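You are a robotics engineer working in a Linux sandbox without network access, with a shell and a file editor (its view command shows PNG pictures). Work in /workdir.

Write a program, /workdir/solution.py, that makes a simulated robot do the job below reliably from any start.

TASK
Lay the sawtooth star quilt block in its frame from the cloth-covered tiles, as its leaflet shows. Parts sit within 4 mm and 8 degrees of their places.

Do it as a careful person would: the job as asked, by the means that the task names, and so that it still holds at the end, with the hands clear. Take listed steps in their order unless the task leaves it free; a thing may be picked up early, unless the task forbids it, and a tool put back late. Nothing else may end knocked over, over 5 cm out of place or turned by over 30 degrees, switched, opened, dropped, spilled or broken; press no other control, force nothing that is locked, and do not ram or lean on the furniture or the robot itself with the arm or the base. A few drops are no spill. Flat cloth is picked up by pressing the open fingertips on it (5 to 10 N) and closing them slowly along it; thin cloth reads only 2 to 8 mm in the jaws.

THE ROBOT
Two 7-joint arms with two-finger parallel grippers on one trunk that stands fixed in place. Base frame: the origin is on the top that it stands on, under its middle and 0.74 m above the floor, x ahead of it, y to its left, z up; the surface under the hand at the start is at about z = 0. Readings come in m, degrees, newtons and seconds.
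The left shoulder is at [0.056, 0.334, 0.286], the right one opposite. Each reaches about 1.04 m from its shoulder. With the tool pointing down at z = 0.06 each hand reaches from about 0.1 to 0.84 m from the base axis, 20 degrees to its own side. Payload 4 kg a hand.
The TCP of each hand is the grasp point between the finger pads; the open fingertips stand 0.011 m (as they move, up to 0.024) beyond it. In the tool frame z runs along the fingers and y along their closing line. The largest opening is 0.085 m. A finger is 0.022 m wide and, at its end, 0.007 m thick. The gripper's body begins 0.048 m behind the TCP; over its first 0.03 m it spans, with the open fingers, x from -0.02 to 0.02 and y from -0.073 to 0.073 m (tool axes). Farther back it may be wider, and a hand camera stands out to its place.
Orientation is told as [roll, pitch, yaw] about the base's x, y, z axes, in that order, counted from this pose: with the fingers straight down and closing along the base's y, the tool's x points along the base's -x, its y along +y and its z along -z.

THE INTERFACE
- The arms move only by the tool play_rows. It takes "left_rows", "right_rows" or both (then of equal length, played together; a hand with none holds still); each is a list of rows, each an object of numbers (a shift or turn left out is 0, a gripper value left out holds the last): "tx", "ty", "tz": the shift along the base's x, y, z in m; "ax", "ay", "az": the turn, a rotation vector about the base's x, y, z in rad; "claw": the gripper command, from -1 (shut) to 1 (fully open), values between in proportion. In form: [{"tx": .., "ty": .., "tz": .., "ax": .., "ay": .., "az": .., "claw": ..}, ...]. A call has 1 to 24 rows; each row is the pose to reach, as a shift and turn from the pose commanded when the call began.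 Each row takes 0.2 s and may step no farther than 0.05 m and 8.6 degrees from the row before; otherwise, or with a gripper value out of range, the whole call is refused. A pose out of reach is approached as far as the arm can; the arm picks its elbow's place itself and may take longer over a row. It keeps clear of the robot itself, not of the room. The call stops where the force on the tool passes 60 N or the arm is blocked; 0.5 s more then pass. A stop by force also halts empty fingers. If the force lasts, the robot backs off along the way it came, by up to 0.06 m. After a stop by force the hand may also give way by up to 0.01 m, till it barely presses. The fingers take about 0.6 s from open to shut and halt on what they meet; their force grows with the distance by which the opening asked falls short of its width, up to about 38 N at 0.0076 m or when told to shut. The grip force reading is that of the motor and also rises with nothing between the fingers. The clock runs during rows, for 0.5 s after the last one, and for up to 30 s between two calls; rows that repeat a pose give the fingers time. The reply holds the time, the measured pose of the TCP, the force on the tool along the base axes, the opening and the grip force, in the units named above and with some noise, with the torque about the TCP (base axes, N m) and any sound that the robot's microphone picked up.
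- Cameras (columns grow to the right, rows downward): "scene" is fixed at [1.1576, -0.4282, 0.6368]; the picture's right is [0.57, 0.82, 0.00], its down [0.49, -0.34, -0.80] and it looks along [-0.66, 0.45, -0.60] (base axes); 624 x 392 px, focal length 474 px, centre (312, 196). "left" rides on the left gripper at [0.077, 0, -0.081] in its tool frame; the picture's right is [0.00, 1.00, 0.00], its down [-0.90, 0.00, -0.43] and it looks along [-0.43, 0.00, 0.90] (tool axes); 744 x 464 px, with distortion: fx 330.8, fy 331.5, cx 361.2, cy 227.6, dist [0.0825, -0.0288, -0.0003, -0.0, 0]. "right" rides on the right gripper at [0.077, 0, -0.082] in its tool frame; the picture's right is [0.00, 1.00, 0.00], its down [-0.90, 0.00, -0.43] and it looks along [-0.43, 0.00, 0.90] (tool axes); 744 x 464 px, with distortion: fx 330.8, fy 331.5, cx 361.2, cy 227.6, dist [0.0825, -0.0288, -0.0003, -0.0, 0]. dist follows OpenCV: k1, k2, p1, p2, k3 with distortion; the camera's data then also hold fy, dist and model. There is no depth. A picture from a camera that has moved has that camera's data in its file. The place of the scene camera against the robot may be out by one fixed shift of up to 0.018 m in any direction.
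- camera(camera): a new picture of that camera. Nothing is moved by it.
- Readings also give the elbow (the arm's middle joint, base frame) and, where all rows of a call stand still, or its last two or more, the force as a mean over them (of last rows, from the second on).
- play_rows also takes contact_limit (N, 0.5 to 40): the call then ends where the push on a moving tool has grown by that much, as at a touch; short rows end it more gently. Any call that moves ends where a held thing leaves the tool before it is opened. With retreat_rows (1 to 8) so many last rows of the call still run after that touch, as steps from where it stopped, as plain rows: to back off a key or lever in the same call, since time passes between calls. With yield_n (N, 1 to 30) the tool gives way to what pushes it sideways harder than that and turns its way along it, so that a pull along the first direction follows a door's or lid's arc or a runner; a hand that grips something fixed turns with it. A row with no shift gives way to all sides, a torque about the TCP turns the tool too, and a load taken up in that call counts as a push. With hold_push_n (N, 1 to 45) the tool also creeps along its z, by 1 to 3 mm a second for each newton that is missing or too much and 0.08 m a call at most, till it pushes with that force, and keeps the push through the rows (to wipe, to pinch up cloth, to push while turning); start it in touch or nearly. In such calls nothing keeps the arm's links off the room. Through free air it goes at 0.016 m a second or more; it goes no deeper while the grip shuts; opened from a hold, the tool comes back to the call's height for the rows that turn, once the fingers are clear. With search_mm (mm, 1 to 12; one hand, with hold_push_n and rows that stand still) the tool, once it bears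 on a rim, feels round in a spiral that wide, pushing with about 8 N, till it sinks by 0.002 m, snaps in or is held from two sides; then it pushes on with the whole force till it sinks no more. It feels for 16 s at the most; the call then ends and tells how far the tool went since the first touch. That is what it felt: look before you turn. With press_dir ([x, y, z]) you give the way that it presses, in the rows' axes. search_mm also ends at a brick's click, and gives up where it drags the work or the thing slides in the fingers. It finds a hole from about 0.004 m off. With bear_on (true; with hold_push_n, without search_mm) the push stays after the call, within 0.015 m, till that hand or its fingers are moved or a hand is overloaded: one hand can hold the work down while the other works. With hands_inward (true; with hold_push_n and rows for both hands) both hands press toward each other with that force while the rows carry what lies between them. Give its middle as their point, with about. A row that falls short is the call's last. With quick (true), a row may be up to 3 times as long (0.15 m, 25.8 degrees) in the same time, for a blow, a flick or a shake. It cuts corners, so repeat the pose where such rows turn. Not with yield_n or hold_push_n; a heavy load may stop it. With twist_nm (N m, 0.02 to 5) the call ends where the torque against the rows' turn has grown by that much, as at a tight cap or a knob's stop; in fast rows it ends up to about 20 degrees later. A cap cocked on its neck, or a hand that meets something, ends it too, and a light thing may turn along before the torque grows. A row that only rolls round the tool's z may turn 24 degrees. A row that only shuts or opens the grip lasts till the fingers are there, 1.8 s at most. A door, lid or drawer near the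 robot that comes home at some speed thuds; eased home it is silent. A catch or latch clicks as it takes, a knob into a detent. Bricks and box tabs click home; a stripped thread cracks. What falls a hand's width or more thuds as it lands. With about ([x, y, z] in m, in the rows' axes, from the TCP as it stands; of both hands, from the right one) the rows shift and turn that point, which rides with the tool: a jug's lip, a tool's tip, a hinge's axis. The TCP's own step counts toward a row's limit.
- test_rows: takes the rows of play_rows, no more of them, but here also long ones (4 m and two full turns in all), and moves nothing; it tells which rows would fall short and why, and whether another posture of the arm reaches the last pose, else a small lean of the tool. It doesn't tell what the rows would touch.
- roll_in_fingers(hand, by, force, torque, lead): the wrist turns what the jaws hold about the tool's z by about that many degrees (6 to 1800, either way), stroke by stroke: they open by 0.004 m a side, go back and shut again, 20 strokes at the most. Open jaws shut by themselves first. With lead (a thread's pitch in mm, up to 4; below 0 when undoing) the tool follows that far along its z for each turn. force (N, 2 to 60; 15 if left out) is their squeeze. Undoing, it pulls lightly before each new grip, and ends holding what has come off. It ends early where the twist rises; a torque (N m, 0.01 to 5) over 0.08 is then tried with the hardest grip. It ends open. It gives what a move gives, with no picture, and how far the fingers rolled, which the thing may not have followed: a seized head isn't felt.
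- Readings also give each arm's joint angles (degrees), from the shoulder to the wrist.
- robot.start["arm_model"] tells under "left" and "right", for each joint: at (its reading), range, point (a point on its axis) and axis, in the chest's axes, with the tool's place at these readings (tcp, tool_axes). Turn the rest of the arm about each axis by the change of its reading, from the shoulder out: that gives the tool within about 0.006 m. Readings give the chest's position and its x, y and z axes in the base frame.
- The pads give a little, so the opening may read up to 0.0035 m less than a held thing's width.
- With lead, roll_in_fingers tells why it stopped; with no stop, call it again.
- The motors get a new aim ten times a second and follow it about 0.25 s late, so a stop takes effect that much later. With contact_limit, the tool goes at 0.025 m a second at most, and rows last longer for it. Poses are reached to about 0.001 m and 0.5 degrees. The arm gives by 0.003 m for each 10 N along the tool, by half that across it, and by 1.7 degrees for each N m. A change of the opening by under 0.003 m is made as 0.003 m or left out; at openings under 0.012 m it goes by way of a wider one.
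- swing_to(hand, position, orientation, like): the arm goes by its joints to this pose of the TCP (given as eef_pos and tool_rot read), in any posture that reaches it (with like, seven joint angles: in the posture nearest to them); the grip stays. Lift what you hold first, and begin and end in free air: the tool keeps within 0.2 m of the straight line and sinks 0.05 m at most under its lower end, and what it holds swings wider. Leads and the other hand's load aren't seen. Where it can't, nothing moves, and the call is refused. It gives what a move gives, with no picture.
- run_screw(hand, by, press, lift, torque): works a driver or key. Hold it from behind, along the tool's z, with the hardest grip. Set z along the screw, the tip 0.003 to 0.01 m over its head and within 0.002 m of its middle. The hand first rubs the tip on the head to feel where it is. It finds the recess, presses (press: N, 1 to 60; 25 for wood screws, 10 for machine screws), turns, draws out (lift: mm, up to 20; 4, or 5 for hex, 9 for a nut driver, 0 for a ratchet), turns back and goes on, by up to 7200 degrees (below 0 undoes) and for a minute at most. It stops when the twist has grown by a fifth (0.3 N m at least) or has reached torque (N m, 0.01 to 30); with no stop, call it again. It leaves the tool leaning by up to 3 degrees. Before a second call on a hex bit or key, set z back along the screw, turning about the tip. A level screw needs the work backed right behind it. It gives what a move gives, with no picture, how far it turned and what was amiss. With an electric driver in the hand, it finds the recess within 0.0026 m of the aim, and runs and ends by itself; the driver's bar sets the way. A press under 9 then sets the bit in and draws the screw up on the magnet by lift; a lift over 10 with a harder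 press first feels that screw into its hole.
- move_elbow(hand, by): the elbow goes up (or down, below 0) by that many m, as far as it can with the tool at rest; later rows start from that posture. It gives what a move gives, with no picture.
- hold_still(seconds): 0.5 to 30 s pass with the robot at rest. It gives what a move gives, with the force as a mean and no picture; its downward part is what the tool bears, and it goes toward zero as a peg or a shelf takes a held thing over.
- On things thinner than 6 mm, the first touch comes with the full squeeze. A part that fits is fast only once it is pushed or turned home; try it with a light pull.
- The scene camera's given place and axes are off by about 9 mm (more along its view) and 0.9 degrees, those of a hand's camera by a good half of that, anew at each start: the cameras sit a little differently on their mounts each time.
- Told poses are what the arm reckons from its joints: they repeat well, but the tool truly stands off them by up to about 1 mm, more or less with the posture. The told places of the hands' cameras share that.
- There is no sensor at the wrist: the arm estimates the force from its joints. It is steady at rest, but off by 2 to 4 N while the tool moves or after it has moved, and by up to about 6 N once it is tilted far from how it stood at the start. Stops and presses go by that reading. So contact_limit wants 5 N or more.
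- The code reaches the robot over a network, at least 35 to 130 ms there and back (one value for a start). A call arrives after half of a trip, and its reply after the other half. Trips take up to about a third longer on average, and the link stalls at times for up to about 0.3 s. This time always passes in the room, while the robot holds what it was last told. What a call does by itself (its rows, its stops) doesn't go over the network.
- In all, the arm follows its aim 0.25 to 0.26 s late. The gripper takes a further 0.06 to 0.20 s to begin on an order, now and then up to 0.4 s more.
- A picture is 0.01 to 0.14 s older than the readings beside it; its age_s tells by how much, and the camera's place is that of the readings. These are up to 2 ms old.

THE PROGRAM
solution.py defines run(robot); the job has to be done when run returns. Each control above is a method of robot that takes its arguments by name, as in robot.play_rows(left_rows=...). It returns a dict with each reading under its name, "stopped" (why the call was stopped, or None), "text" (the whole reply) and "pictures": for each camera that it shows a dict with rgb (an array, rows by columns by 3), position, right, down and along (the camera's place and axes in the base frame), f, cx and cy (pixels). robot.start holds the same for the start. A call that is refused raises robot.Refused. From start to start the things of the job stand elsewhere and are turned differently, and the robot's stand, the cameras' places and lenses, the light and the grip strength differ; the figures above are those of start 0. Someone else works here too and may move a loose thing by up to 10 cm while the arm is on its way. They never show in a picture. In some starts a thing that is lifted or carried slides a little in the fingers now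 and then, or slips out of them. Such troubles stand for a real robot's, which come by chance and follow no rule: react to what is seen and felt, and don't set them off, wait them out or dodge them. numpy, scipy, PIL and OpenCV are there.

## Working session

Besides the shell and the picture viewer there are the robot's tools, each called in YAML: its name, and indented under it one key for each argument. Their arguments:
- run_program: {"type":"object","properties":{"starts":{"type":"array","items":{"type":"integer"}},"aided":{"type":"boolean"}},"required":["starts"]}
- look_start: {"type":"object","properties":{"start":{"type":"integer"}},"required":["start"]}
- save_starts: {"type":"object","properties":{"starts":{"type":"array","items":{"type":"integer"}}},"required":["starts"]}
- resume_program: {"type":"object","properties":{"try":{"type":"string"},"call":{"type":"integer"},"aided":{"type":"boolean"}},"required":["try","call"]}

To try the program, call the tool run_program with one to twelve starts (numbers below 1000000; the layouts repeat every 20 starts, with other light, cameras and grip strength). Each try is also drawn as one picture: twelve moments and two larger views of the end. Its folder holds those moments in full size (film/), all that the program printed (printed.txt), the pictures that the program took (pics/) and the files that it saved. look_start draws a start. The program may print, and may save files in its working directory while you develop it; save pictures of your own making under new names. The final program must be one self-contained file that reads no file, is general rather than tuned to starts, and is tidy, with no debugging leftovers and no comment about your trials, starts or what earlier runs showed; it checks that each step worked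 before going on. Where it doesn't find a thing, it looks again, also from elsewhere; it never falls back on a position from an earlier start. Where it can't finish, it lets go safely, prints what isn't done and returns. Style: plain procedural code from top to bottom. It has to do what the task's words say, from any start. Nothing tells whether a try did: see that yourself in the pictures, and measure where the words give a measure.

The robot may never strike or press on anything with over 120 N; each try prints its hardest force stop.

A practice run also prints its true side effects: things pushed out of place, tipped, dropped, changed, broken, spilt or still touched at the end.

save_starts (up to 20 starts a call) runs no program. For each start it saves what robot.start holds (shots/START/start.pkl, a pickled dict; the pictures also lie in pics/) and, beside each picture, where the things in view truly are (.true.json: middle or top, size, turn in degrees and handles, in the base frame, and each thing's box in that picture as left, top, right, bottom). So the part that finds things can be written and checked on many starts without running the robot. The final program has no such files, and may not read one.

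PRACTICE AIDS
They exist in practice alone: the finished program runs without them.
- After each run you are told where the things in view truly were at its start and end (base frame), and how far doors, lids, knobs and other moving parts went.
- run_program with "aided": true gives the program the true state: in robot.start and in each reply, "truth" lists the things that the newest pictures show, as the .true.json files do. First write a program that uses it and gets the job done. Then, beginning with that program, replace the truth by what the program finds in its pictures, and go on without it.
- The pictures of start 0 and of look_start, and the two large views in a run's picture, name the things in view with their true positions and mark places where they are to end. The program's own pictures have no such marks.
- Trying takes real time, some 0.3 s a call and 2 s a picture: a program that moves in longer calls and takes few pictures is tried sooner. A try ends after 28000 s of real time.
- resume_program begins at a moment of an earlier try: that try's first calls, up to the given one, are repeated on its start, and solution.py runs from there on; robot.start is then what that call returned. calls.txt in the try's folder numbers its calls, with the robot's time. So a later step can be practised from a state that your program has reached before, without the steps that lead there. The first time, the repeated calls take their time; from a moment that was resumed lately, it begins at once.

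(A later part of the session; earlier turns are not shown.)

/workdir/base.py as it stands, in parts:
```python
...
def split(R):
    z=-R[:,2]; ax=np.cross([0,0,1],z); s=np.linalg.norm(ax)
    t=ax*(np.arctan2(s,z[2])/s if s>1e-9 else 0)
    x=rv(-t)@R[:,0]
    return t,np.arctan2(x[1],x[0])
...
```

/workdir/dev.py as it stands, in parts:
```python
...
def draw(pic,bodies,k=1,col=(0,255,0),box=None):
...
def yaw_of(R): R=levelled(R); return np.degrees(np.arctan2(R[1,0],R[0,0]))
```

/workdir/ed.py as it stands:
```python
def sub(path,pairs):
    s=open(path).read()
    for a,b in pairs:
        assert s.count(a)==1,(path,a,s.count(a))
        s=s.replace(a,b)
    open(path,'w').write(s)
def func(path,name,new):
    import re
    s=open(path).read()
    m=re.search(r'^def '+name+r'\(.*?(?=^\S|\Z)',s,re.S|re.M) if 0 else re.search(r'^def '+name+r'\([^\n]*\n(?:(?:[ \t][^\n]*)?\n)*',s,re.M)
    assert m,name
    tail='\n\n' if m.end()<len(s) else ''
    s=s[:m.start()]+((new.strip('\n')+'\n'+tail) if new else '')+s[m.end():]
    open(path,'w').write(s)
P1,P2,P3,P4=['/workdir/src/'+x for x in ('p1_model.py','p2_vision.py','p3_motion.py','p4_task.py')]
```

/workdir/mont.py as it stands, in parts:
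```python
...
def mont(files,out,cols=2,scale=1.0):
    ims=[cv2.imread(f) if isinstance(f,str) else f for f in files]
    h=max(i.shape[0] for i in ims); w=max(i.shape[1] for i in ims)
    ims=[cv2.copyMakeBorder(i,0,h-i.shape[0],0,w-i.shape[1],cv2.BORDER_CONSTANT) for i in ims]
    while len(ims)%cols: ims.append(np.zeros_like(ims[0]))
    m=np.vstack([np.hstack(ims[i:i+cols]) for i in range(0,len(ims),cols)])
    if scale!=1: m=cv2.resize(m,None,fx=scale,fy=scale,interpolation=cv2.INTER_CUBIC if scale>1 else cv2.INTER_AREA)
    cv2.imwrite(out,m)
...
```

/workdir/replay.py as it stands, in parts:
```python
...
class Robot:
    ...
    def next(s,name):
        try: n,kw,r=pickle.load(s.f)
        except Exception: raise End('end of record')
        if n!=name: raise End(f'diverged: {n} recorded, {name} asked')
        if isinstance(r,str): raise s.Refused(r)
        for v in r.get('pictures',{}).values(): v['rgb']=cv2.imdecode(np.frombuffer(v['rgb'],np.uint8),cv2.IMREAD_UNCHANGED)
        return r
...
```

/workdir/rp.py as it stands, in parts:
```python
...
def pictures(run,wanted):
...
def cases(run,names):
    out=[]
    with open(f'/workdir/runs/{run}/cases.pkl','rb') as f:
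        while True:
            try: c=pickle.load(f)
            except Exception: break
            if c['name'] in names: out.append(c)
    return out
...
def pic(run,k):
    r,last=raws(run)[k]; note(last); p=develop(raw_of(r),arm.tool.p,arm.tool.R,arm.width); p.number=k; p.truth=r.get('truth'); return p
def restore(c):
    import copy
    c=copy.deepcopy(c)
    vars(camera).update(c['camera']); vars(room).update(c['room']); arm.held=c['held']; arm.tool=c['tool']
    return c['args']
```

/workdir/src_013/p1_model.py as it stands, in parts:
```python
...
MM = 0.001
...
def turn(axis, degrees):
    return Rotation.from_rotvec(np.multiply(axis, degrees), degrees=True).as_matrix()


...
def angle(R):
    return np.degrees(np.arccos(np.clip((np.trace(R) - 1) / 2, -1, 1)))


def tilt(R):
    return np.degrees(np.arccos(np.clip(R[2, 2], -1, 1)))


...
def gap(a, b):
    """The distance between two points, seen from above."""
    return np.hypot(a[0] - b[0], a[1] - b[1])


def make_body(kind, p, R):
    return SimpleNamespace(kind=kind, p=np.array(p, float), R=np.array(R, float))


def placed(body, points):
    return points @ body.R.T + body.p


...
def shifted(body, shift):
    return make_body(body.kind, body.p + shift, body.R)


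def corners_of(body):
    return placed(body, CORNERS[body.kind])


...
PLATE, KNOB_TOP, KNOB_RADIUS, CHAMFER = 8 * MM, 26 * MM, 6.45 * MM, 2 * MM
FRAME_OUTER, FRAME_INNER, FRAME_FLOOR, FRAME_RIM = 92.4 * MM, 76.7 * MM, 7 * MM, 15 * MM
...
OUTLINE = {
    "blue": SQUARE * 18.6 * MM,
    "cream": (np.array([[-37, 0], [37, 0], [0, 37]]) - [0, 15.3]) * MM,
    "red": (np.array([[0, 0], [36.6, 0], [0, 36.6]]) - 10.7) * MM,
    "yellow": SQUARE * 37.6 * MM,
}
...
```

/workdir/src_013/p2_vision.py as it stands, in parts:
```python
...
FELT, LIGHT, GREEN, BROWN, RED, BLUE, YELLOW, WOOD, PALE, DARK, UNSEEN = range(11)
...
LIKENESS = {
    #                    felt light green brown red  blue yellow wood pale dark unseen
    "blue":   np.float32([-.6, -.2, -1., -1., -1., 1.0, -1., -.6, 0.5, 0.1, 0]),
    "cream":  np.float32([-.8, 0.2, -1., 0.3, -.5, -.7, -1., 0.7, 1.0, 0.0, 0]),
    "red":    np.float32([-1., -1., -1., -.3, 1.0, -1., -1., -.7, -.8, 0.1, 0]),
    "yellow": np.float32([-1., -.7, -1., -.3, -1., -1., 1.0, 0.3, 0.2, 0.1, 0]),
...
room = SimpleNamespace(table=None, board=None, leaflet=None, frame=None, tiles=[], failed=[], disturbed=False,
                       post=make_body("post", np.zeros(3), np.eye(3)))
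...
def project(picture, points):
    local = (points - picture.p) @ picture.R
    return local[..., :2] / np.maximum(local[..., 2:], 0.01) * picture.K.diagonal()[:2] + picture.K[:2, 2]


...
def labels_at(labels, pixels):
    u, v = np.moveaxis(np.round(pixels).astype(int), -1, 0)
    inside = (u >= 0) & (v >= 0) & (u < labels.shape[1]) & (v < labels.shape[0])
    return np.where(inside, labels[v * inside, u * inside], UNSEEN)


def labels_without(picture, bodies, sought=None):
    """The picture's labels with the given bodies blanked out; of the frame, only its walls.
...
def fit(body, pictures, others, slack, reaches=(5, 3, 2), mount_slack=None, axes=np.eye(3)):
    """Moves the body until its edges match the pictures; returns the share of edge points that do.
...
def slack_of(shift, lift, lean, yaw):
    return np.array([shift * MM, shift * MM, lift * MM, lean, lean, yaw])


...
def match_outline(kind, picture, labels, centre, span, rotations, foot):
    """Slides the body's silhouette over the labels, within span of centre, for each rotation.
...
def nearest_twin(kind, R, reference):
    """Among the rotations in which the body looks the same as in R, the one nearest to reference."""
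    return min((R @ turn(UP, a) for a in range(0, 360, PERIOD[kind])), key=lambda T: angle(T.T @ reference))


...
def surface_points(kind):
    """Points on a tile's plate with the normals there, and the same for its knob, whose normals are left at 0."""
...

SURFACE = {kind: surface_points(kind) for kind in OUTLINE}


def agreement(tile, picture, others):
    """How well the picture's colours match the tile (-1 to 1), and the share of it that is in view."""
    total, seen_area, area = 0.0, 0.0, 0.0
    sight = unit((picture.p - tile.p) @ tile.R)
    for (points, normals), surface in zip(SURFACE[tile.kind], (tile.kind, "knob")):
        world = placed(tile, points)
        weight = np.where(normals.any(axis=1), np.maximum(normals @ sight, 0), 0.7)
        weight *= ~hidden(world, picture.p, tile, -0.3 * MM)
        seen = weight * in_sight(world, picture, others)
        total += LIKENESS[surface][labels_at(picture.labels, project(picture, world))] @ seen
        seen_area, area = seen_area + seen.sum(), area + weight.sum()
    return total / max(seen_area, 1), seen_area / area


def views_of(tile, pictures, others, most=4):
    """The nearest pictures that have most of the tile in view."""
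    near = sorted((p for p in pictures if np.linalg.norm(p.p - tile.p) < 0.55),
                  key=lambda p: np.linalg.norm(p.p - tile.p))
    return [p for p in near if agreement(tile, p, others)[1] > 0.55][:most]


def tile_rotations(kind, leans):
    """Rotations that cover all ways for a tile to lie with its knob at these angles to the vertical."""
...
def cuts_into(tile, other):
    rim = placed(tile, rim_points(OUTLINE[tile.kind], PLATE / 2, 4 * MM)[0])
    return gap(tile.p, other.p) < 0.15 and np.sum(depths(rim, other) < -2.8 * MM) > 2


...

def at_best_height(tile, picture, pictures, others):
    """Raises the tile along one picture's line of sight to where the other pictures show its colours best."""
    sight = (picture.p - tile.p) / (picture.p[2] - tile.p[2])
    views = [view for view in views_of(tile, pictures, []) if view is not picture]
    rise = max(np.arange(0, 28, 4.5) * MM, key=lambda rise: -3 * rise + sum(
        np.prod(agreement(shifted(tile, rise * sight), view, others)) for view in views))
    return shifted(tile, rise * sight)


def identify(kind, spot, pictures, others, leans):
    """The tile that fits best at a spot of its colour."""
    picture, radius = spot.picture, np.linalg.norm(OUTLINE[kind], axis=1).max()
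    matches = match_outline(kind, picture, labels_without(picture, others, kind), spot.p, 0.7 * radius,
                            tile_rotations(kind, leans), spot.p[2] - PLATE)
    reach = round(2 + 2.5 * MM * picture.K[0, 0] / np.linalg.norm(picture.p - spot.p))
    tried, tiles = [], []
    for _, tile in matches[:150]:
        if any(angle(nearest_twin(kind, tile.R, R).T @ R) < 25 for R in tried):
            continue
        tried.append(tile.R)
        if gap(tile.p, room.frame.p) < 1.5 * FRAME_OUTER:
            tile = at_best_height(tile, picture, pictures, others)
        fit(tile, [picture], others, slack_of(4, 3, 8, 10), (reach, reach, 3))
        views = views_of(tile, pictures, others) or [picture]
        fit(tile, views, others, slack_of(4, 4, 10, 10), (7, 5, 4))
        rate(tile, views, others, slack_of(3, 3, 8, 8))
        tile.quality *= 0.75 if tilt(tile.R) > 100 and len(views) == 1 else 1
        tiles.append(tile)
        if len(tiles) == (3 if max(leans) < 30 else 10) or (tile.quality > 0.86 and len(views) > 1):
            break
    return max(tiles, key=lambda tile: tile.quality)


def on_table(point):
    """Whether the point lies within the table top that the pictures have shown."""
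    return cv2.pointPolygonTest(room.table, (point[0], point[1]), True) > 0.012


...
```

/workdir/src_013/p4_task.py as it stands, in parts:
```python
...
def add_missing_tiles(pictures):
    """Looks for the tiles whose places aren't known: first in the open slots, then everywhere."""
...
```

View /workdir/v/a.png

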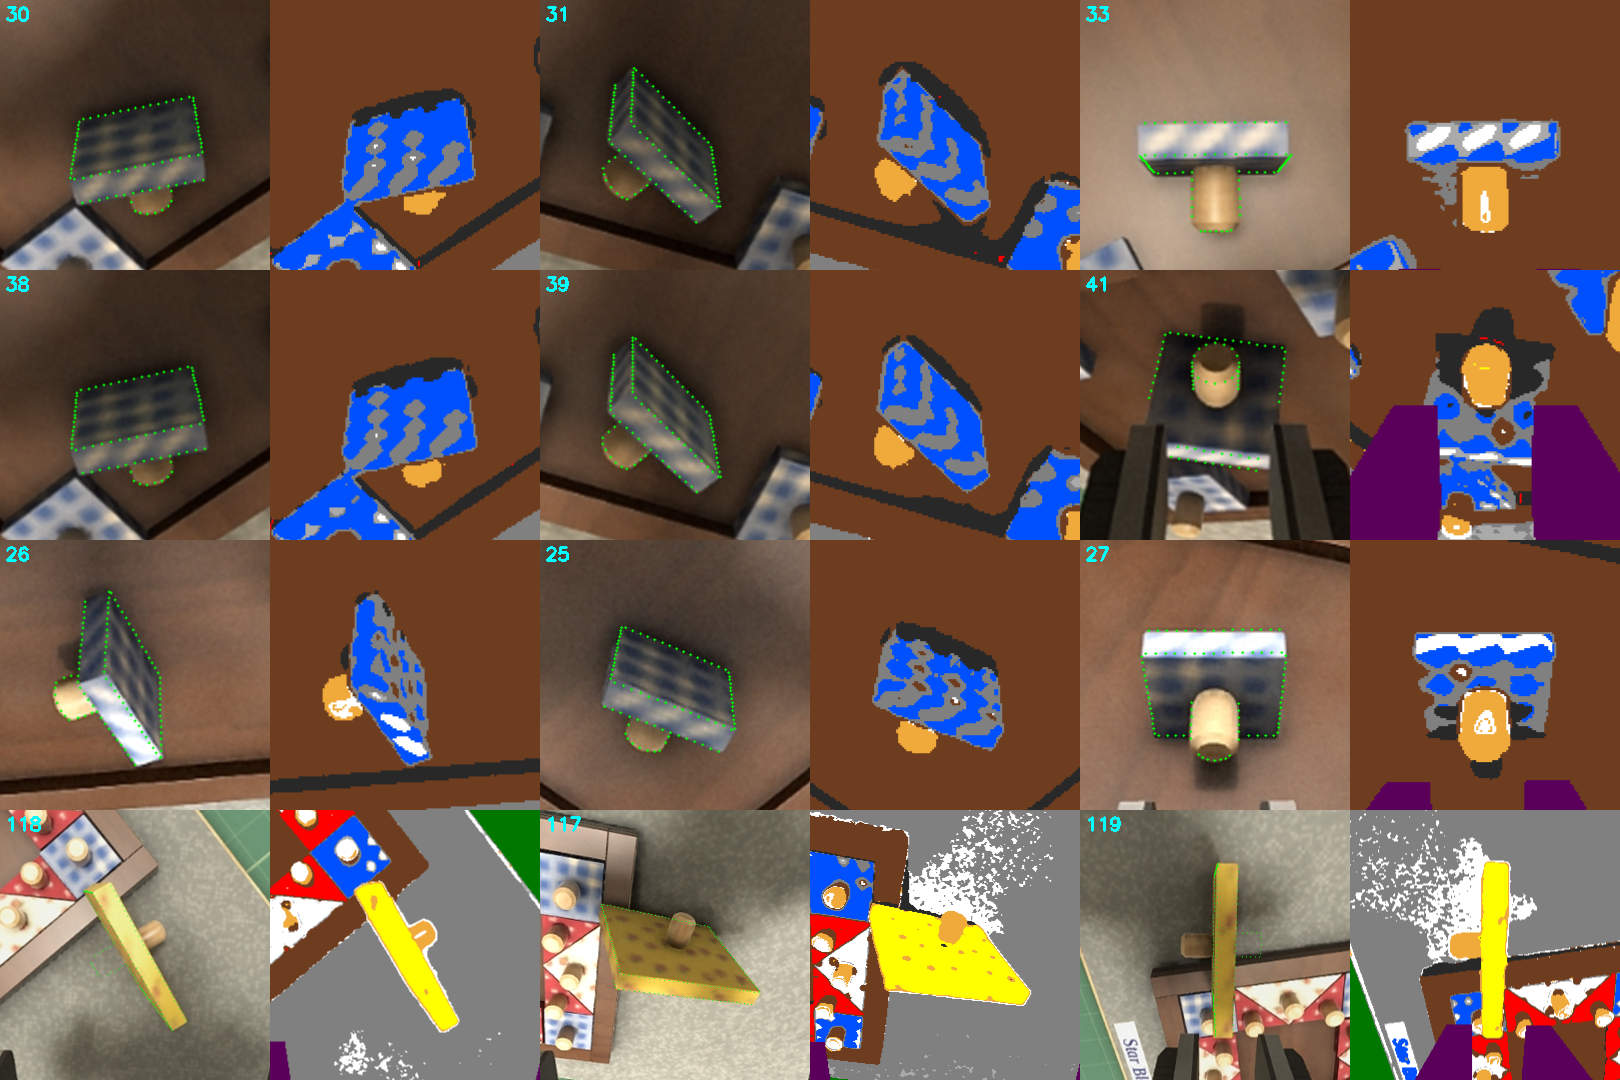

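```bash
cd /workdir && cat > e7.py <<'E'
exec(open('ed.py').read())
func(P2,'at_best_height','''def ranked_by_other_views(matches, picture, pictures, others):
    """Orders the matches of one picture by how well they stay within the tile's colours in the other pictures.

    Each is first raised along the line of sight to its best height; over the frame it may lie on other tiles.
    """
    scores, tiles = zip(*matches)
    first = tiles[0]
    sight = (picture.p - first.p) / (picture.p[2] - first.p[2])
    rises = np.arange(-4, 28 if gap(first.p, room.frame.p) < 1.5 * FRAME_OUTER else 5, 4) * MM
    points = np.r_[SURFACE[first.kind][0][0][::3], SURFACE[first.kind][1][0]]
    world = np.array([placed(tile, points) for tile in tiles])[:, None] + rises[:, None, None] * sight
    likeness = np.maximum(LIKENESS[first.kind], LIKENESS["knob"])
    merit = np.array(scores)[:, None] / max(scores[0], 1) - 3 * np.abs(rises)
    for view in views_of(first, pictures, []):
        if view is not picture:
            merit += likeness[labels_at(labels_without(view, others, first.kind), project(view, world))].mean(axis=2)
    return [shifted(tiles[i], rises[merit[i].argmax()] * sight) for i in np.argsort(-merit.max(axis=1))]
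''')
sub(P2,[('''    for _, tile in matches[:150]:
''','''    for tile in ranked_by_other_views(matches, picture, pictures, others)[:150]:
'''),('''        if gap(tile.p, room.frame.p) < 1.5 * FRAME_OUTER:
            tile = at_best_height(tile, picture, pictures, others)
''',''),
('''        total += LIKENESS[surface][labels_at(picture.labels, project(picture, world))] @ seen
''','''        likeness = LIKENESS[surface].copy()
        if surface == "blue" and tilt(tile.R) > 40 and gap(tile.p, room.frame.p) < FRAME_OUTER:
            likeness[FELT] = 0.4    # the frame's brown light turns shaded blue to grey
        total += likeness[labels_at(picture.labels, project(picture, world))] @ seen
''')])
E
python e7.py; cat > t53.py <<'E'
# t53.py srcdir runs: every later add_missing_tiles case, with what is found
import sys
src=sys.argv[1]
exec(open('rp.py').read())
for f in sorted(glob.glob(f'/workdir/{src}/p*.py')): exec(compile(open(f).read(),f,'exec'))
for run in sys.argv[2:]:
    for c in cases(run,['add_missing_tiles'])[1:]:
        ks=restore(c)[0]
        if len(room.tiles)==17 or not ks or (run.endswith('275') and c['pic']>150): continue
        P=[pic(run,k) for k in ks]; n=len(room.tiles); t0=time.process_time(); add_missing_tiles(P)
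        print(run[-3:],f"p{c['pic']}/{len(ks)}",17-n,' '.join(f"{t.kind}({t.p[0]*1e3:.0f},{t.p[1]*1e3:.0f},{t.p[2]*1e3:.0f} t{tilt(t.R):.0f} top{corners_of(t)[:,2].max()*1e3:.0f} q{t.quality:.2f})" for t in room.tiles[n:]),f"{time.process_time()-t0:.0f}s",flush=True)
E
R="014_start275 014_start273 014_start277 014_start279 014_start264 014_start265 014_start266 014_start268 014_start269 014_start271 014_start274 014_start276 013_start240 013_start258 013_start261 013_start252 013_start250 013_start247"
export OMP_NUM_THREADS=1 OPENBLAS_NUM_THREADS=1
(timeout 1500 python t53.py src_013 $R > v/old53.txt 2>&1 &); timeout 570 python t53.py src $R > v/new53.txt 2>&1; wc -l v/old53.txt v/new53.txt; paste -d'|' v/old53.txt <(cut -d' ' -f4- v/new53.txt) | head -60
```

```text
   96 v/old53.txt
  144 v/new53.txt
  240 total
275 p27/2 1 blue(590,-84,31 t92 top53 q0.74) 3s|blue(590,-84,31 t92 top53 q0.70) 2s
275 p32/3 1 blue(592,-86,31 t85 top54 q0.58) 6s|blue(592,-86,31 t85 top54 q0.62) 5s
275 p41/2 1 cream(569,-1,15 t0 top41 q0.96) 0s|cream(569,-1,15 t0 top41 q0.95) 0s
275 p73/2 1 red(629,181,24 t75 top53 q0.66) 7s|red(628,185,13 t73 top41 q0.76) 3s
275 p78/3 1 red(630,181,12 t77 top40 q0.46) 8s|red(628,185,11 t78 top27 q0.52) 8s
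275 p81/2 1 red(626,185,15 t80 top31 q0.74) 5s|red(626,185,15 t80 top31 q0.73) 3s
275 p86/3 1 red(629,187,11 t74 top37 q0.50) 8s|red(628,185,11 t76 top27 q0.67) 8s
275 p89/2 1 red(628,187,20 t74 top36 q0.59) 7s|red(628,186,10 t72 top27 q0.71) 3s
275 p94/3 1 red(628,184,14 t76 top30 q0.43) 8s|red(628,187,10 t73 top27 q0.65) 8s
275 p106/2 1 red(635,-94,21 t107 top46 q0.76) 3s|red(635,-95,21 t107 top46 q0.75) 3s
275 p111/3 1 red(634,-95,21 t107 top46 q0.75) 3s|red(634,-95,21 t107 top46 q0.74) 3s
275 p124/3 1 red(628,187,10 t73 top27 q0.62) 9s|red(628,187,10 t73 top27 q0.63) 8s
275 p131/3 1 red(629,187,12 t71 top37 q0.47) 8s|red(628,187,11 t71 top37 q0.50) 8s
275 p134/2 1 red(627,185,14 t88 top39 q0.48) 7s|red(629,187,11 t77 top27 q0.68) 7s
275 p139/3 1 red(629,187,11 t77 top27 q0.62) 8s|red(629,187,11 t77 top27 q0.63) 8s
275 p146/3 1 red(627,187,13 t87 top36 q0.42) 8s|red(629,187,11 t76 top27 q0.65) 8s
273 p27/2 1 blue(533,64,34 t91 top54 q0.79) 2s|blue(533,64,34 t91 top54 q0.79) 2s
273 p30/3 1 blue(534,65,34 t90 top53 q0.80) 3s|blue(534,65,34 t90 top53 q0.81) 2s
273 p41/2 1 cream(489,-36,32 t33 top60 q0.71) 2s|cream(488,-36,33 t39 top62 q0.93) 2s
273 p73/2 1 red(626,76,36 t108 top51 q0.89) 3s|red(626,76,36 t108 top51 q0.89) 3s
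273 p76/3 1 red(627,76,36 t108 top50 q0.77) 4s|red(627,76,36 t108 top50 q0.78) 4s
273 p81/2 1 red(490,-181,11 t90 top26 q0.80) 3s|red(490,-181,11 t90 top26 q0.83) 3s
273 p86/3 1 red(490,-181,11 t91 top26 q0.82) 3s|red(490,-181,11 t91 top26 q0.81) 3s
273 p104/2 1 red(510,106,25 t0 top51 q0.93) 0s|red(510,106,25 t0 top51 q0.93) 0s
273 p115/2 1 yellow(420,-3,55 t92 top102 q0.55) 7s|yellow(418,-11,54 t88 top100 q0.65) 6s
273 p118/3 1 yellow(419,-11,54 t88 top100 q0.59) 11s|yellow(419,-11,54 t88 top100 q0.59) 8s
273 p121/2 1 yellow(421,-11,53 t88 top102 q0.45) 8s|yellow(420,-3,54 t92 top100 q0.61) 6s
273 p124/3 1 yellow(420,-3,55 t92 top101 q0.65) 17s|yellow(420,-3,54 t92 top100 q0.77) 8s
277 p27/2 1  0s| 0s
277 p29/2 1 blue(512,39,34 t90 top52 q0.40) 5s|blue(512,39,34 t90 top52 q0.86) 1s
277 p32/3 1 blue(512,38,34 t90 top53 q0.56) 7s|blue(512,38,34 t90 top53 q0.79) 2s
277 p35/2 1  2s|blue(511,39,40 t84 top60 q0.63) 2s
277 p37/2 1 blue(512,39,34 t90 top52 q0.41) 5s|blue(512,39,34 t90 top52 q0.86) 1s
277 p40/3 1 blue(512,39,34 t90 top53 q0.60) 7s|blue(512,39,34 t90 top53 q0.79) 2s
277 p43/2 1 blue(512,40,34 t90 top54 q0.45) 2s|blue(512,39,34 t90 top53 q0.70) 1s
277 p46/3 1 blue(513,38,35 t97 top54 q0.56) 7s|blue(513,38,34 t93 top53 q0.73) 3s
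277 p51/2 1 blue(490,-176,0 t0 top26 q0.95) 0s|blue(490,-176,0 t0 top26 q0.95) 0s
277 p59/2 1 cream(768,68,8 t0 top34 q0.93) 1s|cream(768,68,8 t0 top34 q0.93) 1s
277 p73/3 1 cream(490,-181,0 t0 top26 q0.93) 0s|cream(490,-181,0 t0 top26 q0.93) 0s
277 p82/2 1 red(429,-166,0 t0 top26 q0.96) 0s|red(429,-166,0 t0 top26 q0.96) 0s
277 p94/2 1 red(383,-8,8 t0 top34 q0.97) 0s|red(383,-8,8 t0 top34 q0.97) 0s
277 p100/2 1 red(394,12,19 t89 top34 q0.87) 2s|red(394,12,19 t89 top34 q0.88) 3s
277 p105/3 1 red(394,12,19 t90 top34 q0.85) 4s|red(394,12,19 t90 top34 q0.85) 4s
277 p123/2 1 yellow(449,22,26 t29 top52 q0.95) 0s|yellow(449,22,26 t29 top52 q0.95) 0s
279 p18/2 1 blue(560,83,34 t90 top53 q0.91) 1s|blue(560,83,34 t90 top53 q0.91) 1s
279 p21/3 1  7s|blue(560,83,34 t90 top52 q0.83) 3s
279 p23/2 1 blue(560,83,34 t90 top53 q0.54) 5s|blue(560,84,34 t90 top53 q0.86) 2s
279 p26/3 1 blue(559,83,34 t91 top52 q0.50) 7s|blue(559,83,34 t91 top52 q0.75) 2s
279 p29/2 1 blue(560,83,34 t89 top53 q0.53) 5s|blue(560,83,34 t89 top53 q0.85) 2s
279 p32/3 1  6s|blue(559,83,34 t90 top52 q0.79) 2s
279 p34/2 1 blue(559,83,34 t91 top53 q0.60) 5s|blue(559,83,34 t91 top53 q0.89) 1s
279 p37/3 1 blue(559,83,34 t91 top52 q0.62) 6s|blue(559,83,34 t91 top52 q0.81) 2s
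279 p51/3 1 blue(489,-180,0 t0 top26 q0.77) 0s|blue(489,-180,0 t0 top26 q0.77) 0s
279 p57/2 1 blue(397,135,8 t0 top34 q0.98) 0s|blue(397,135,8 t0 top34 q0.98) 0s
279 p80/2 1 red(692,113,28 t91 top54 q0.85) 4s|red(692,113,28 t91 top54 q0.84) 3s
279 p85/3 1 red(692,114,27 t90 top53 q0.79) 3s|red(692,114,27 t90 top53 q0.79) 4s
279 p109/2 1 red(551,-45,21 t106 top46 q0.87) 2s|red(551,-45,21 t106 top46 q0.87) 3s
279 p114/3 1 red(551,-46,21 t106 top46 q0.84) 4s|red(551,-46,21 t106 top46 q0.83) 4s
279 p119/2 1 red(493,-181,13 t106 top38 q0.90) 2s|red(493,-181,13 t106 top38 q0.90) 2s
279 p122/3 1 red(493,-181,13 t106 top38 q0.87) 3s|red(493,-181,13 t106 top38 q0.86) 3s
```

```bash
cd /workdir && cat > t54.py <<'E'
import sys
exec(open('rp.py').read())
_rate=rate; _id=identify
def rate(t,*a):
    _rate(t,*a); print(f"      ({t.p[0]*1e3:.0f},{t.p[1]*1e3:.0f},{t.p[2]*1e3:.0f}) t{tilt(t.R):.0f} axis{t.R[:,2].round(1)} top{corners_of(t)[:,2].max()*1e3:.0f} q{t.quality:.2f} v{[v.number for v in t.views]}",[round(agreement(t,v,a[1])[0],2) for v in t.views])
def identify(kind,spot,pictures,others,leans):
    global rate
    print('  identify',spot.picture.number,spot.p,leans)
    keep=rate
    if max(leans)<30 or max(leans)>120: rate=_rate
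    r=_id(kind,spot,pictures,others,leans); rate=keep; return r
for a in sys.argv[1:]:
    run,k=a.split(':'); c=next(c for c in cases(run,['add_missing_tiles']) if c['pic']==int(k)); ks=restore(c)[0]
    print(a); add_missing_tiles([pic(run,k) for k in ks])
E
timeout 300 python t54.py 014_start273:118 014_start275:131
```

```text
014_start273:118
  identify 117 [0.4129 0.0235 0.012 ] (0,)
  identify 118 [ 0.4133 -0.0099  0.012 ] (0,)
  identify 117 [0.4129 0.0235 0.012 ] (20,)
  identify 118 [ 0.4133 -0.0099  0.012 ] (20,)
  identify 117 [0.4129 0.0235 0.012 ] (45, 70, 90, 108)
      (423,-3,42) t93 axis[-0.1 -1.  -0. ] top88 q0.00 v[118, 116, 117] [np.float64(0.83), np.float64(0.86), np.float64(0.8)]
      (421,-11,42) t87 axis[0.1 1.  0.1] top80 q0.21 v[116, 117, 118] [np.float64(0.58), np.float64(0.79), np.float64(0.16)]
      (420,-3,55) t92 axis[-0.1 -1.  -0. ] top107 q0.41 v[116, 118, 117] [np.float64(0.92), np.float64(0.8), np.float64(0.8)]
      (422,-3,50) t90 axis[-0.3 -1.   0. ] top100 q0.33 v[116, 118, 117] [np.float64(0.68), np.float64(0.6), np.float64(0.88)]
      (426,-21,52) t110 axis[ 0.2  0.9 -0.3] top99 q0.07 v[117, 116, 118] [np.float64(0.33), np.float64(0.12), np.float64(0.17)]
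      (422,-7,57) t90 axis[-0.3 -1.  -0. ] top105 q0.28 v[116, 118, 117] [np.float64(0.79), np.float64(0.58), np.float64(0.65)]
      (425,-2,43) t75 axis[-0.4 -0.9  0.3] top83 q0.06 v[116, 118, 117] [np.float64(0.22), np.float64(0.1), np.float64(0.59)]
      (417,-7,58) t109 axis[ 0.  -0.9 -0.3] top106 q0.02 v[118, 116, 117] [np.float64(-0.39), np.float64(0.01), np.float64(0.59)]
      (428,-19,55) t87 axis[0.3 1.  0.1] top108 q0.07 v[116, 117, 118] [np.float64(0.07), np.float64(0.52), np.float64(-0.07)]
      (424,-4,44) t75 axis[-0.1 -1.   0.3] top94 q0.10 v[116, 118, 117] [np.float64(0.25), np.float64(0.07), np.float64(0.54)]
  identify 118 [ 0.4133 -0.0099  0.012 ] (45, 70, 90, 108)
      (420,-3,56) t92 axis[-0.1 -1.  -0. ] top107 q0.44 v[118, 116, 117] [np.float64(0.81), np.float64(0.92), np.float64(0.8)]
      (420,-2,60) t90 axis[-0.1 -1.  -0. ] top107 q0.37 v[118, 116, 117] [np.float64(0.73), np.float64(0.87), np.float64(0.63)]
      (419,-11,54) t88 axis[0.1 1.  0. ] top100 q0.59 v[118, 117, 116] [np.float64(0.32), np.float64(0.94), np.float64(0.5)]
      (408,-11,50) t91 axis[ 0.2  1.  -0. ] top96 q0.26 v[118, 117, 116] [np.float64(0.34), np.float64(0.49), np.float64(0.44)]
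      (423,-5,54) t93 axis[-0.3 -0.9 -0. ] top96 q0.19 v[116, 118, 117] [np.float64(0.55), np.float64(0.6), np.float64(0.77)]
      (422,-5,53) t90 axis[-0.3 -1.  -0. ] top103 q0.33 v[116, 118, 117] [np.float64(0.67), np.float64(0.57), np.float64(0.83)]
      (435,-26,44) t107 axis[ 0.2  0.9 -0.3] top81 q0.05 v[116, 117, 118] [np.float64(0.17), np.float64(0.16), np.float64(0.1)]
      (452,-3,67) t109 axis[ 0.1 -0.9 -0.3] top118 q0.00 v[116, 118, 117] [np.float64(-0.08), np.float64(-0.27), np.float64(0.3)]
      (428,-15,58) t97 axis[ 0.2  1.  -0.1] top111 q0.12 v[116, 117, 118] [np.float64(0.29), np.float64(0.32), np.float64(0.33)]
      (452,9,51) t108 axis[ 0.4 -0.9 -0.3] top94 q0.02 v[116, 118, 117] [np.float64(0.14), np.float64(-0.01), np.float64(0.23)]
  identify 117 [0.4129 0.0235 0.012 ] (128, 152)
  identify 118 [ 0.4133 -0.0099  0.012 ] (128, 152)
014_start275:131
  identify 130 [0.6281 0.1894 0.012 ] (0,)
  identify 129 [0.6328 0.1867 0.012 ] (0,)
  identify 130 [0.6281 0.1894 0.012 ] (20,)
  identify 129 [0.6328 0.1867 0.012 ] (20,)
  identify 130 [0.6281 0.1894 0.012 ] (45, 70, 90, 108)
      (628,187,11) t71 axis[0.2 0.9 0.3] top37 q0.50 v[129, 131, 130] [np.float64(0.87), np.float64(0.77), np.float64(0.8)]
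      (628,186,21) t81 axis[0.2 1.  0.2] top37 q0.30 v[129, 131, 130] [np.float64(0.47), np.float64(0.38), np.float64(0.78)]
      (627,185,14) t84 axis[0.2 1.  0.1] top43 q0.00 v[129, 131, 130] [np.float64(0.56), np.float64(0.55), np.float64(1.16)]
      (628,187,12) t71 axis[0.2 0.9 0.3] top36 q0.50 v[129, 131, 130] [np.float64(0.79), np.float64(0.69), np.float64(0.87)]
      (627,188,17) t73 axis[0.3 0.9 0.3] top33 q0.39 v[129, 131, 130] [np.float64(0.58), np.float64(0.59), np.float64(0.54)]
      (625,182,13) t104 axis[-0.2  0.9 -0.2] top40 q0.05 v[129, 131, 130] [np.float64(0.16), np.float64(-0.14), np.float64(0.27)]
      (626,186,13) t89 axis[0.3 1.  0. ] top36 q0.35 v[129, 131, 130] [np.float64(0.63), np.float64(0.4), np.float64(0.85)]
      (622,184,15) t91 axis[ 0.5  0.9 -0. ] top42 q0.38 v[131, 129, 130] [np.float64(0.17), np.float64(0.43), np.float64(1.06)]
      (628,185,19) t97 axis[ 0.2  1.  -0.1] top40 q0.24 v[129, 131, 130] [np.float64(0.34), np.float64(0.21), np.float64(0.89)]
      (625,192,13) t57 axis[0.5 0.7 0.5] top32 q0.14 v[131, 129, 130] [np.float64(0.25), np.float64(0.58), np.float64(0.39)]
  identify 129 [0.6328 0.1867 0.012 ] (45, 70, 90, 108)
      (624,184,18) t86 axis[0.3 0.9 0.1] top33 q0.48 v[129, 131, 130] [np.float64(0.83), np.float64(0.38), np.float64(0.82)]
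      (629,181,16) t72 axis[0.2 0.9 0.3] top43 q0.31 v[129, 131, 130] [np.float64(0.8), np.float64(0.39), np.float64(0.53)]
      (624,185,7) t39 axis[0.2 0.6 0.8] top30 q0.13 v[129, 131, 130] [np.float64(0.63), np.float64(0.3), np.float64(0.41)]
      (627,191,10) t56 axis[0.3 0.8 0.6] top35 q0.24 v[131, 129, 130] [np.float64(0.39), np.float64(0.64), np.float64(0.45)]
      (627,185,17) t117 axis[-0.3  0.8 -0.5] top39 q0.08 v[129, 131, 130] [np.float64(0.29), np.float64(-0.04), np.float64(0.26)]
      (629,174,21) t91 axis[ 0.2  1.  -0. ] top43 q0.00 v[129, 131, 130] [np.float64(0.29), np.float64(-0.72), np.float64(-0.35)]
      (628,210,7) t43 axis[-0.3 -0.6  0.7] top31 q0.01 v[131, 130, 129] [np.float64(0.16), np.float64(-0.29), np.float64(0.23)]
      (633,183,13) t76 axis[0.3 0.9 0.2] top36 q0.19 v[129, 131, 130] [np.float64(0.73), np.float64(-0.01), np.float64(0.33)]
      (629,210,8) t44 axis[-0.4 -0.6  0.7] top30 q0.01 v[130, 131, 129] [np.float64(-0.26), np.float64(0.13), np.float64(0.22)]
      (629,180,18) t71 axis[0.2 0.9 0.3] top34 q0.32 v[129, 131, 130] [np.float64(0.83), np.float64(0.22), np.float64(0.29)]
  identify 130 [0.6281 0.1894 0.012 ] (128, 152)
  identify 129 [0.6328 0.1867 0.012 ] (128, 152)
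```

```bash
cd /workdir && cat > e8.py <<'E'
exec(open('ed.py').read())
func(P2,'ranked_by_other_views','''def colour_merit(kind, places, turns, views):
    """How well a tile keeps within its colours, for each of many poses. The views are (picture, labels)."""
    merit = np.zeros(len(places))
    for (points, _), own, other, weight in zip(SURFACE[kind], (kind, "knob"), ("knob", kind), (0.75, 0.25)):
        # The plate may hide the knob, and the knob the plate.
        likeness = np.maximum(LIKENESS[own], np.where(LIKENESS[other] < 1, -1, 0.4))
        world = points[::2] @ turns.transpose(0, 2, 1) + places[:, None]
        for picture, labels in views:
            merit += weight * likeness[labels_at(labels, project(picture, world))].mean(axis=1)
    return merit


def refined_by_colour(tile, views):
    """The pose near the tile's that keeps best within its colours, with its merit."""
    p, R = tile.p, tile.R
    for steps in SEARCH_STEPS:
        turns = Rotation.from_rotvec(9 * steps[:, 3:], degrees=True).as_matrix() @ R
        merit = colour_merit(tile.kind, p + 3 * MM * steps[:, :3], turns, views)
        step = steps[np.argsort(-merit)[:6]].mean(axis=0)
        p, R = p + 3 * MM * step[:3], turn(step[3:], 9) @ R
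    return merit.max(), make_body(tile.kind, p, R)


def distinct(tiles, degrees, most):
    """The first few of the tiles whose rotations differ from each other."""
    kept = []
    for tile in tiles:
        if all(angle(nearest_twin(tile.kind, tile.R, other.R).T @ other.R) > degrees for other in kept):
            kept.append(tile)
            if len(kept) == most:
                break
    return kept


def likely_poses(kind, spot, pictures, others, leans):
    """The poses in which a tile at this spot suits the colours of all pictures best, the likeliest first."""
    picture, radius = spot.picture, np.linalg.norm(OUTLINE[kind], axis=1).max()
    views = [(picture, labels_without(picture, others, kind))]
    scores, tiles = zip(*match_outline(kind, *views[0], spot.p, 0.7 * radius,
                                       tile_rotations(kind, leans), spot.p[2] - PLATE))
    views += [(view, labels_without(view, others, kind))
              for view in views_of(tiles[0], pictures, []) if view is not picture]
    # Each match is tried at several heights along its line of sight; over the frame it may lie on other tiles.
    rises = np.arange(-4, 28 if gap(spot.p, room.frame.p) < 1.5 * FRAME_OUTER else 5, 4) * MM
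    sight = (picture.p - tiles[0].p) / (picture.p[2] - tiles[0].p[2])
    places, turns = np.array([tile.p for tile in tiles]), np.array([tile.R for tile in tiles])
    merit = np.array([colour_merit(kind, places + rise * sight, turns, views[1:]) - 3 * abs(rise) for rise in rises])
    order = np.argsort(-merit.max(axis=0) - np.array(scores) / max(scores[0], 1))[:200]
    tiles = [shifted(tiles[i], rises[merit[:, i].argmax()] * sight) for i in order]
    if len(views) == 1 or max(leans) == 0:
        return distinct(tiles, 25, 3 if max(leans) < 30 else 10)
    refined = [refined_by_colour(tile, views) for tile in distinct(tiles, 25, 6 if max(leans) < 30 else 20)]
    return distinct([tile for _, tile in sorted(refined, key=lambda entry: -entry[0])], 12, 4)
''')
func(P2,'identify','''def identify(kind, spot, pictures, others, leans):
    """The tile that fits best at a spot of its colour."""
    reach, tiles = round(2 + 2.5 * MM * spot.picture.K[0, 0] / np.linalg.norm(spot.picture.p - spot.p)), []
    for tile in likely_poses(kind, spot, pictures, others, leans):
        views = views_of(tile, pictures, others) or [spot.picture]
        if len(views) == 1 or max(leans) == 0:
            fit(tile, [spot.picture], others, slack_of(4, 3, 8, 10), (reach, reach, 3))
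            views = views_of(tile, pictures, others) or [spot.picture]
        fit(tile, views, others, slack_of(4, 4, 10, 10), (7, 5, 4))
        rate(tile, views, others, slack_of(3, 3, 8, 8))
        tile.quality *= 0.75 if tilt(tile.R) > 100 and len(views) == 1 else 1
        tiles.append(tile)
        if tile.quality > 0.86 and len(views) > 1:
            break
    return max(tiles, key=lambda tile: tile.quality)
''')
sub(P2,[('''SURFACE = {kind: surface_points(kind) for kind in OUTLINE}
''','''SURFACE = {kind: surface_points(kind) for kind in OUTLINE}
# Rounds of ever smaller trial shifts and turns.
SEARCH_STEPS = np.random.default_rng(0).normal(size=(9, 90, 6)) * np.geomspace(1, 0.2, 9)[:, None, None]
''')])
E
cp -r src /tmp/src_e7; python e8.py; export OMP_NUM_THREADS=1 OPENBLAS_NUM_THREADS=1; pkill -f t53.py; cp v/new53.txt v/e7_53.txt
(timeout 570 python t53.py src 014_start265 014_start266 014_start268 014_start269 014_start271 014_start274 014_start276 013_start240 013_start258 013_start261 013_start252 013_start250 013_start247 > v/b53.txt 2>&1 &) ; timeout 570 python t53.py src 014_start275 014_start273 014_start277 014_start279 014_start264  > v/a53.txt 2>&1; sleep 20; cat > cmp53.py <<'E'
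import sys,re
A={tuple(l.split()[:2]):l.split(None,3)[3].strip() for l in open(sys.argv[1]) if re.match(r'\d+ p',l)}
n=0;dq=[]
for f in sys.argv[2:]:
  for l in open(f):
    if not re.match(r'\d+ p',l): print(l,end=''); continue
    k=tuple(l.split()[:2]); b=l.split(None,3)[3].strip(); a=A.get(k)
    if a is None: print(k,'?',b); continue
    na,nb=[[float(x) for x in re.findall(r'-?\d+\.?\d*',s)][:-1] for s in (a,b)]
    n+=1
    if len(na)==len(nb) and all(abs(x-y)<=(0.06 if i%6==5 else 3) for i,(x,y) in enumerate(zip(na,nb))): continue
    print(*k,a,'|',b)
print(n,'compared')
E
python cmp53.py v/e7_53.txt v/a53.txt v/b53.txt; wc -l v/a53.txt v/b53.txt v/e7_53.txt
```

```text
273 p41/2 cream(488,-36,33 t39 top62 q0.93) 2s | cream(489,-36,32 t33 top59 q0.72) 1s
273 p115/2 yellow(418,-11,54 t88 top100 q0.65) 6s | yellow(420,-3,54 t92 top101 q0.69) 5s
273 p118/3 yellow(419,-11,54 t88 top100 q0.59) 8s | yellow(420,-3,54 t92 top100 q0.74) 3s
277 p35/2 blue(511,39,40 t84 top60 q0.63) 2s | blue(512,39,34 t90 top52 q0.72) 1s
277 p37/2 blue(512,39,34 t90 top52 q0.86) 1s | blue(513,39,36 t77 top58 q0.52) 4s
277 p43/2 blue(512,39,34 t90 top53 q0.70) 1s | blue(514,38,35 t98 top54 q0.77) 2s
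264 p27/2 blue(351,174,26 t95 top46 q0.78) 3s | blue(351,173,27 t91 top46 q0.77) 2s
264 p60/2 7s | cream(685,-85,8 t0 top34 q0.89) 1s
266 p108/2 yellow(631,-183,38 t90 top75 q0.78) 2s | yellow(637,-188,38 t90 top76 q0.77) 2s
268 p102/2 yellow(739,-123,42 t90 top80 q0.68) 4s | yellow(739,-123,38 t90 top76 q0.73) 3s
276 p98/2 red(678,93,27 t90 top53 q0.80) 3s | red(677,93,27 t91 top53 q0.93) 3s
240 p39/2 cream(765,79,13 t20 top39 q0.91) 1s | cream(765,79,13 t21 top39 q0.75) 0s
144 compared
   76 v/a53.txt
   68 v/b53.txt
  144 v/e7_53.txt
  288 total
```

```bash
cd /workdir && head -16 v/a53.txt; timeout 300 python t54.py 014_start275:131 014_start275:81 014_start277:37 014_start273:41 | sed 's/np.float64//g'
```

```text
275 p27/2 1 blue(589,-83,31 t95 top53 q0.71) 2s
275 p32/3 1 blue(592,-86,31 t85 top54 q0.62) 4s
275 p41/2 1 cream(569,-1,15 t0 top41 q0.95) 0s
275 p73/2 1 red(628,185,13 t72 top41 q0.74) 3s
275 p78/3 1 red(628,185,11 t78 top27 q0.53) 8s
275 p81/2 1 red(626,185,15 t81 top31 q0.74) 3s
275 p86/3 1 red(628,185,11 t76 top27 q0.67) 7s
275 p89/2 1 red(628,187,10 t72 top27 q0.74) 3s
275 p94/3 1 red(628,187,10 t73 top27 q0.67) 7s
275 p106/2 1 red(635,-95,21 t107 top46 q0.79) 3s
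275 p111/3 1 red(634,-95,21 t107 top46 q0.73) 4s
275 p124/3 1 red(628,187,11 t73 top27 q0.63) 7s
275 p131/3 1 red(628,186,11 t71 top39 q0.55) 7s
275 p134/2 1 red(629,187,11 t77 top28 q0.69) 6s
275 p139/3 1 red(629,187,11 t77 top27 q0.63) 7s
275 p146/3 1 red(629,187,11 t76 top27 q0.66) 7s
014_start275:131
  identify 130 [0.6281 0.1894 0.012 ] (0,)
  identify 129 [0.6328 0.1867 0.012 ] (0,)
  identify 130 [0.6281 0.1894 0.012 ] (20,)
  identify 129 [0.6328 0.1867 0.012 ] (20,)
  identify 130 [0.6281 0.1894 0.012 ] (45, 70, 90, 108)
      (628,186,11) t73 axis[0.2 0.9 0.3] top28 q0.55 v[129, 131, 130] [(0.98), (0.97), (0.94)]
      (628,186,11) t73 axis[0.2 0.9 0.3] top28 q0.54 v[129, 131, 130] [(0.98), (0.97), (0.94)]
      (628,187,11) t71 axis[0.2 0.9 0.3] top38 q0.54 v[129, 131, 130] [(0.9), (1.0), (0.96)]
      (628,187,11) t71 axis[0.2 0.9 0.3] top38 q0.53 v[129, 131, 130] [(0.87), (1.0), (0.9)]
  identify 129 [0.6328 0.1867 0.012 ] (45, 70, 90, 108)
      (628,186,11) t73 axis[0.2 0.9 0.3] top28 q0.55 v[129, 131, 130] [(0.98), (0.96), (0.94)]
      (628,186,11) t73 axis[0.2 0.9 0.3] top28 q0.55 v[129, 131, 130] [(0.98), (0.97), (0.93)]
      (628,186,11) t71 axis[0.2 0.9 0.3] top39 q0.55 v[129, 131, 130] [(0.9), (0.97), (0.9)]
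      (628,186,12) t71 axis[0.2 0.9 0.3] top36 q0.50 v[129, 131, 130] [(0.79), (0.69), (0.87)]
  identify 130 [0.6281 0.1894 0.012 ] (128, 152)
  identify 129 [0.6328 0.1867 0.012 ] (128, 152)
014_start275:81
  identify 81 [0.6293 0.1875 0.012 ] (0,)
  identify 80 [0.6195 0.1924 0.012 ] (0,)
  identify 81 [0.6293 0.1875 0.012 ] (20,)
  identify 80 [0.6195 0.1924 0.012 ] (20,)
  identify 81 [0.6293 0.1875 0.012 ] (45, 70, 90, 108)
      (626,185,15) t81 axis[0.2 1.  0.2] top31 q0.74 v[81, 80] [(0.73), (0.8)]
      (627,185,14) t81 axis[0.2 1.  0.2] top35 q0.50 v[81, 80] [(0.74), (0.71)]
      (628,187,3) t79 axis[0.2 1.  0.2] top24 q0.00 v[80, 81] [(0.73), (0.95)]
      (628,185,12) t82 axis[0.2 1.  0.1] top27 q0.00 v[81, 80] [(0.78), (0.93)]
014_start277:37
  identify 36 [0.5035 0.0431 0.023 ] (0,)
  identify 37 [0.4981 0.0468 0.023 ] (0,)
  identify 36 [0.5035 0.0431 0.023 ] (20,)
  identify 37 [0.4981 0.0468 0.023 ] (20,)
  identify 36 [0.5035 0.0431 0.023 ] (45, 70, 90, 108)
      (510,41,27) t64 axis[-0.8  0.3  0.4] top52 q0.43 v[36, 37] [(0.54), (0.49)]
      (511,47,26) t62 axis[-0.9  0.1  0.5] top51 q0.21 v[36, 37] [(0.59), (0.3)]
      (512,44,36) t69 axis[-0.9  0.1  0.4] top60 q0.44 v[36, 37] [(0.5), (0.58)]
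      (513,39,36) t77 axis[-0.9  0.3  0.2] top58 q0.52 v[36, 37] [(0.61), (0.62)]
  identify 37 [0.4981 0.0468 0.023 ] (45, 70, 90, 108)
      (511,47,28) t74 axis[-1.   0.1  0.3] top52 q0.46 v[36, 37] [(0.52), (0.6)]
      (510,47,27) t73 axis[-0.9  0.2  0.3] top51 q0.45 v[36, 37] [(0.49), (0.57)]
      (518,37,43) t74 axis[-0.9  0.3  0.3] top65 q0.37 v[36, 37] [(0.42), (0.57)]
      (514,35,41) t76 axis[-0.9  0.5  0.2] top63 q0.50 v[36, 37] [(0.49), (0.57)]
  identify 36 [0.5035 0.0431 0.023 ] (128, 152)
  identify 37 [0.4981 0.0468 0.023 ] (128, 152)
014_start273:41
  identify 40 [ 0.4821 -0.0351  0.023 ] (0,)
  identify 41 [ 0.4767 -0.0321  0.023 ] (0,)
```

```bash
cd /workdir && cat > t55.py <<'E'
import sys
exec(open('rp.py').read())
_rate=rate; T=[]
def rate(t,P,others,s):
    _rate(t,P,others,s)
    if tilt(t.R)>60 and tilt(t.R)<100:
        u=shifted(t,0); sh=[round(fit(shifted(t,0),[v],others,slack_of(.01,.01,.01,.01),(2,)),2) for v in P]
        print(f"({t.p[0]*1e3:.0f},{t.p[1]*1e3:.0f},{t.p[2]*1e3:.0f}) t{tilt(t.R):.0f} z{corners_of(t)[:,2].min()*1e3:.1f}..{corners_of(t)[:,2].max()*1e3:.0f} q{t.quality:.2f}",sh,[o.kind for o in others if cuts_into(t,o)],on_table(t.p)); T.append((t,P,others))
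ims=[]
for a in sys.argv[1:]:
    run,k=a.split(':'); c=next(c for c in cases(run,['add_missing_tiles']) if c['pic']==int(k)); ks=restore(c)[0]
    print(a,room.leaflet.p,yaw_of(room.leaflet.R)); T.clear(); add_missing_tiles([pic(run,k) for k in ks])
    for t,P,o in (T[0],T[3] if k=='81' else T[2]):
        ims+=[draw(v,[t],4,box=(t.p,400)) for v in P]
mont(ims,'v/a.png',4)
E
timeout 300 python t55.py 014_start275:131 014_start275:81 | sed 's/np.float64//g'
```

```text
014_start275:131 [0.5295 0.2039 0.    ] 1.3044414053664415
(628,186,11) t73 z0.0..28 q0.54 [(0.35), (0.57), (0.78)] [] True
(628,190,4) t67 z-8.8..26 q0.00 [(0.51), (0.25), (0.3)] [] True
(628,186,11) t73 z0.0..28 q0.55 [(0.34), (0.55), (0.8)] [] True
(628,186,11) t73 z0.0..28 q0.54 [(0.33), (0.55), (0.78)] [] True
(628,187,11) t71 z0.0..38 q0.54 [(0.44), (0.58), (0.52)] [] True
(628,187,11) t71 z0.0..38 q0.53 [(0.55), (0.49), (0.49)] [] True
(628,186,11) t73 z0.0..28 q0.55 [(0.34), (0.59), (0.79)] [] True
(628,186,11) t73 z0.0..28 q0.55 [(0.33), (0.55), (0.77)] [] True
(628,186,11) t71 z0.0..39 q0.55 [(0.43), (0.57), (0.52)] [] True
(628,186,12) t71 z0.0..36 q0.50 [(0.28), (0.49), (0.39)] [] True
014_start275:81 [0.5295 0.2039 0.    ] 1.3044414053664415
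(626,185,15) t81 z0.0..31 q0.74 [(0.49), (0.64)] [] True
(627,185,14) t81 z0.0..35 q0.50 [(0.35), (0.54)] [] True
(628,187,3) t79 z-10.9..24 q0.00 [(0.41), (0.59)] [] True
(628,185,12) t82 z-8.0..27 q0.00 [(0.57), (0.8)] [] True
```

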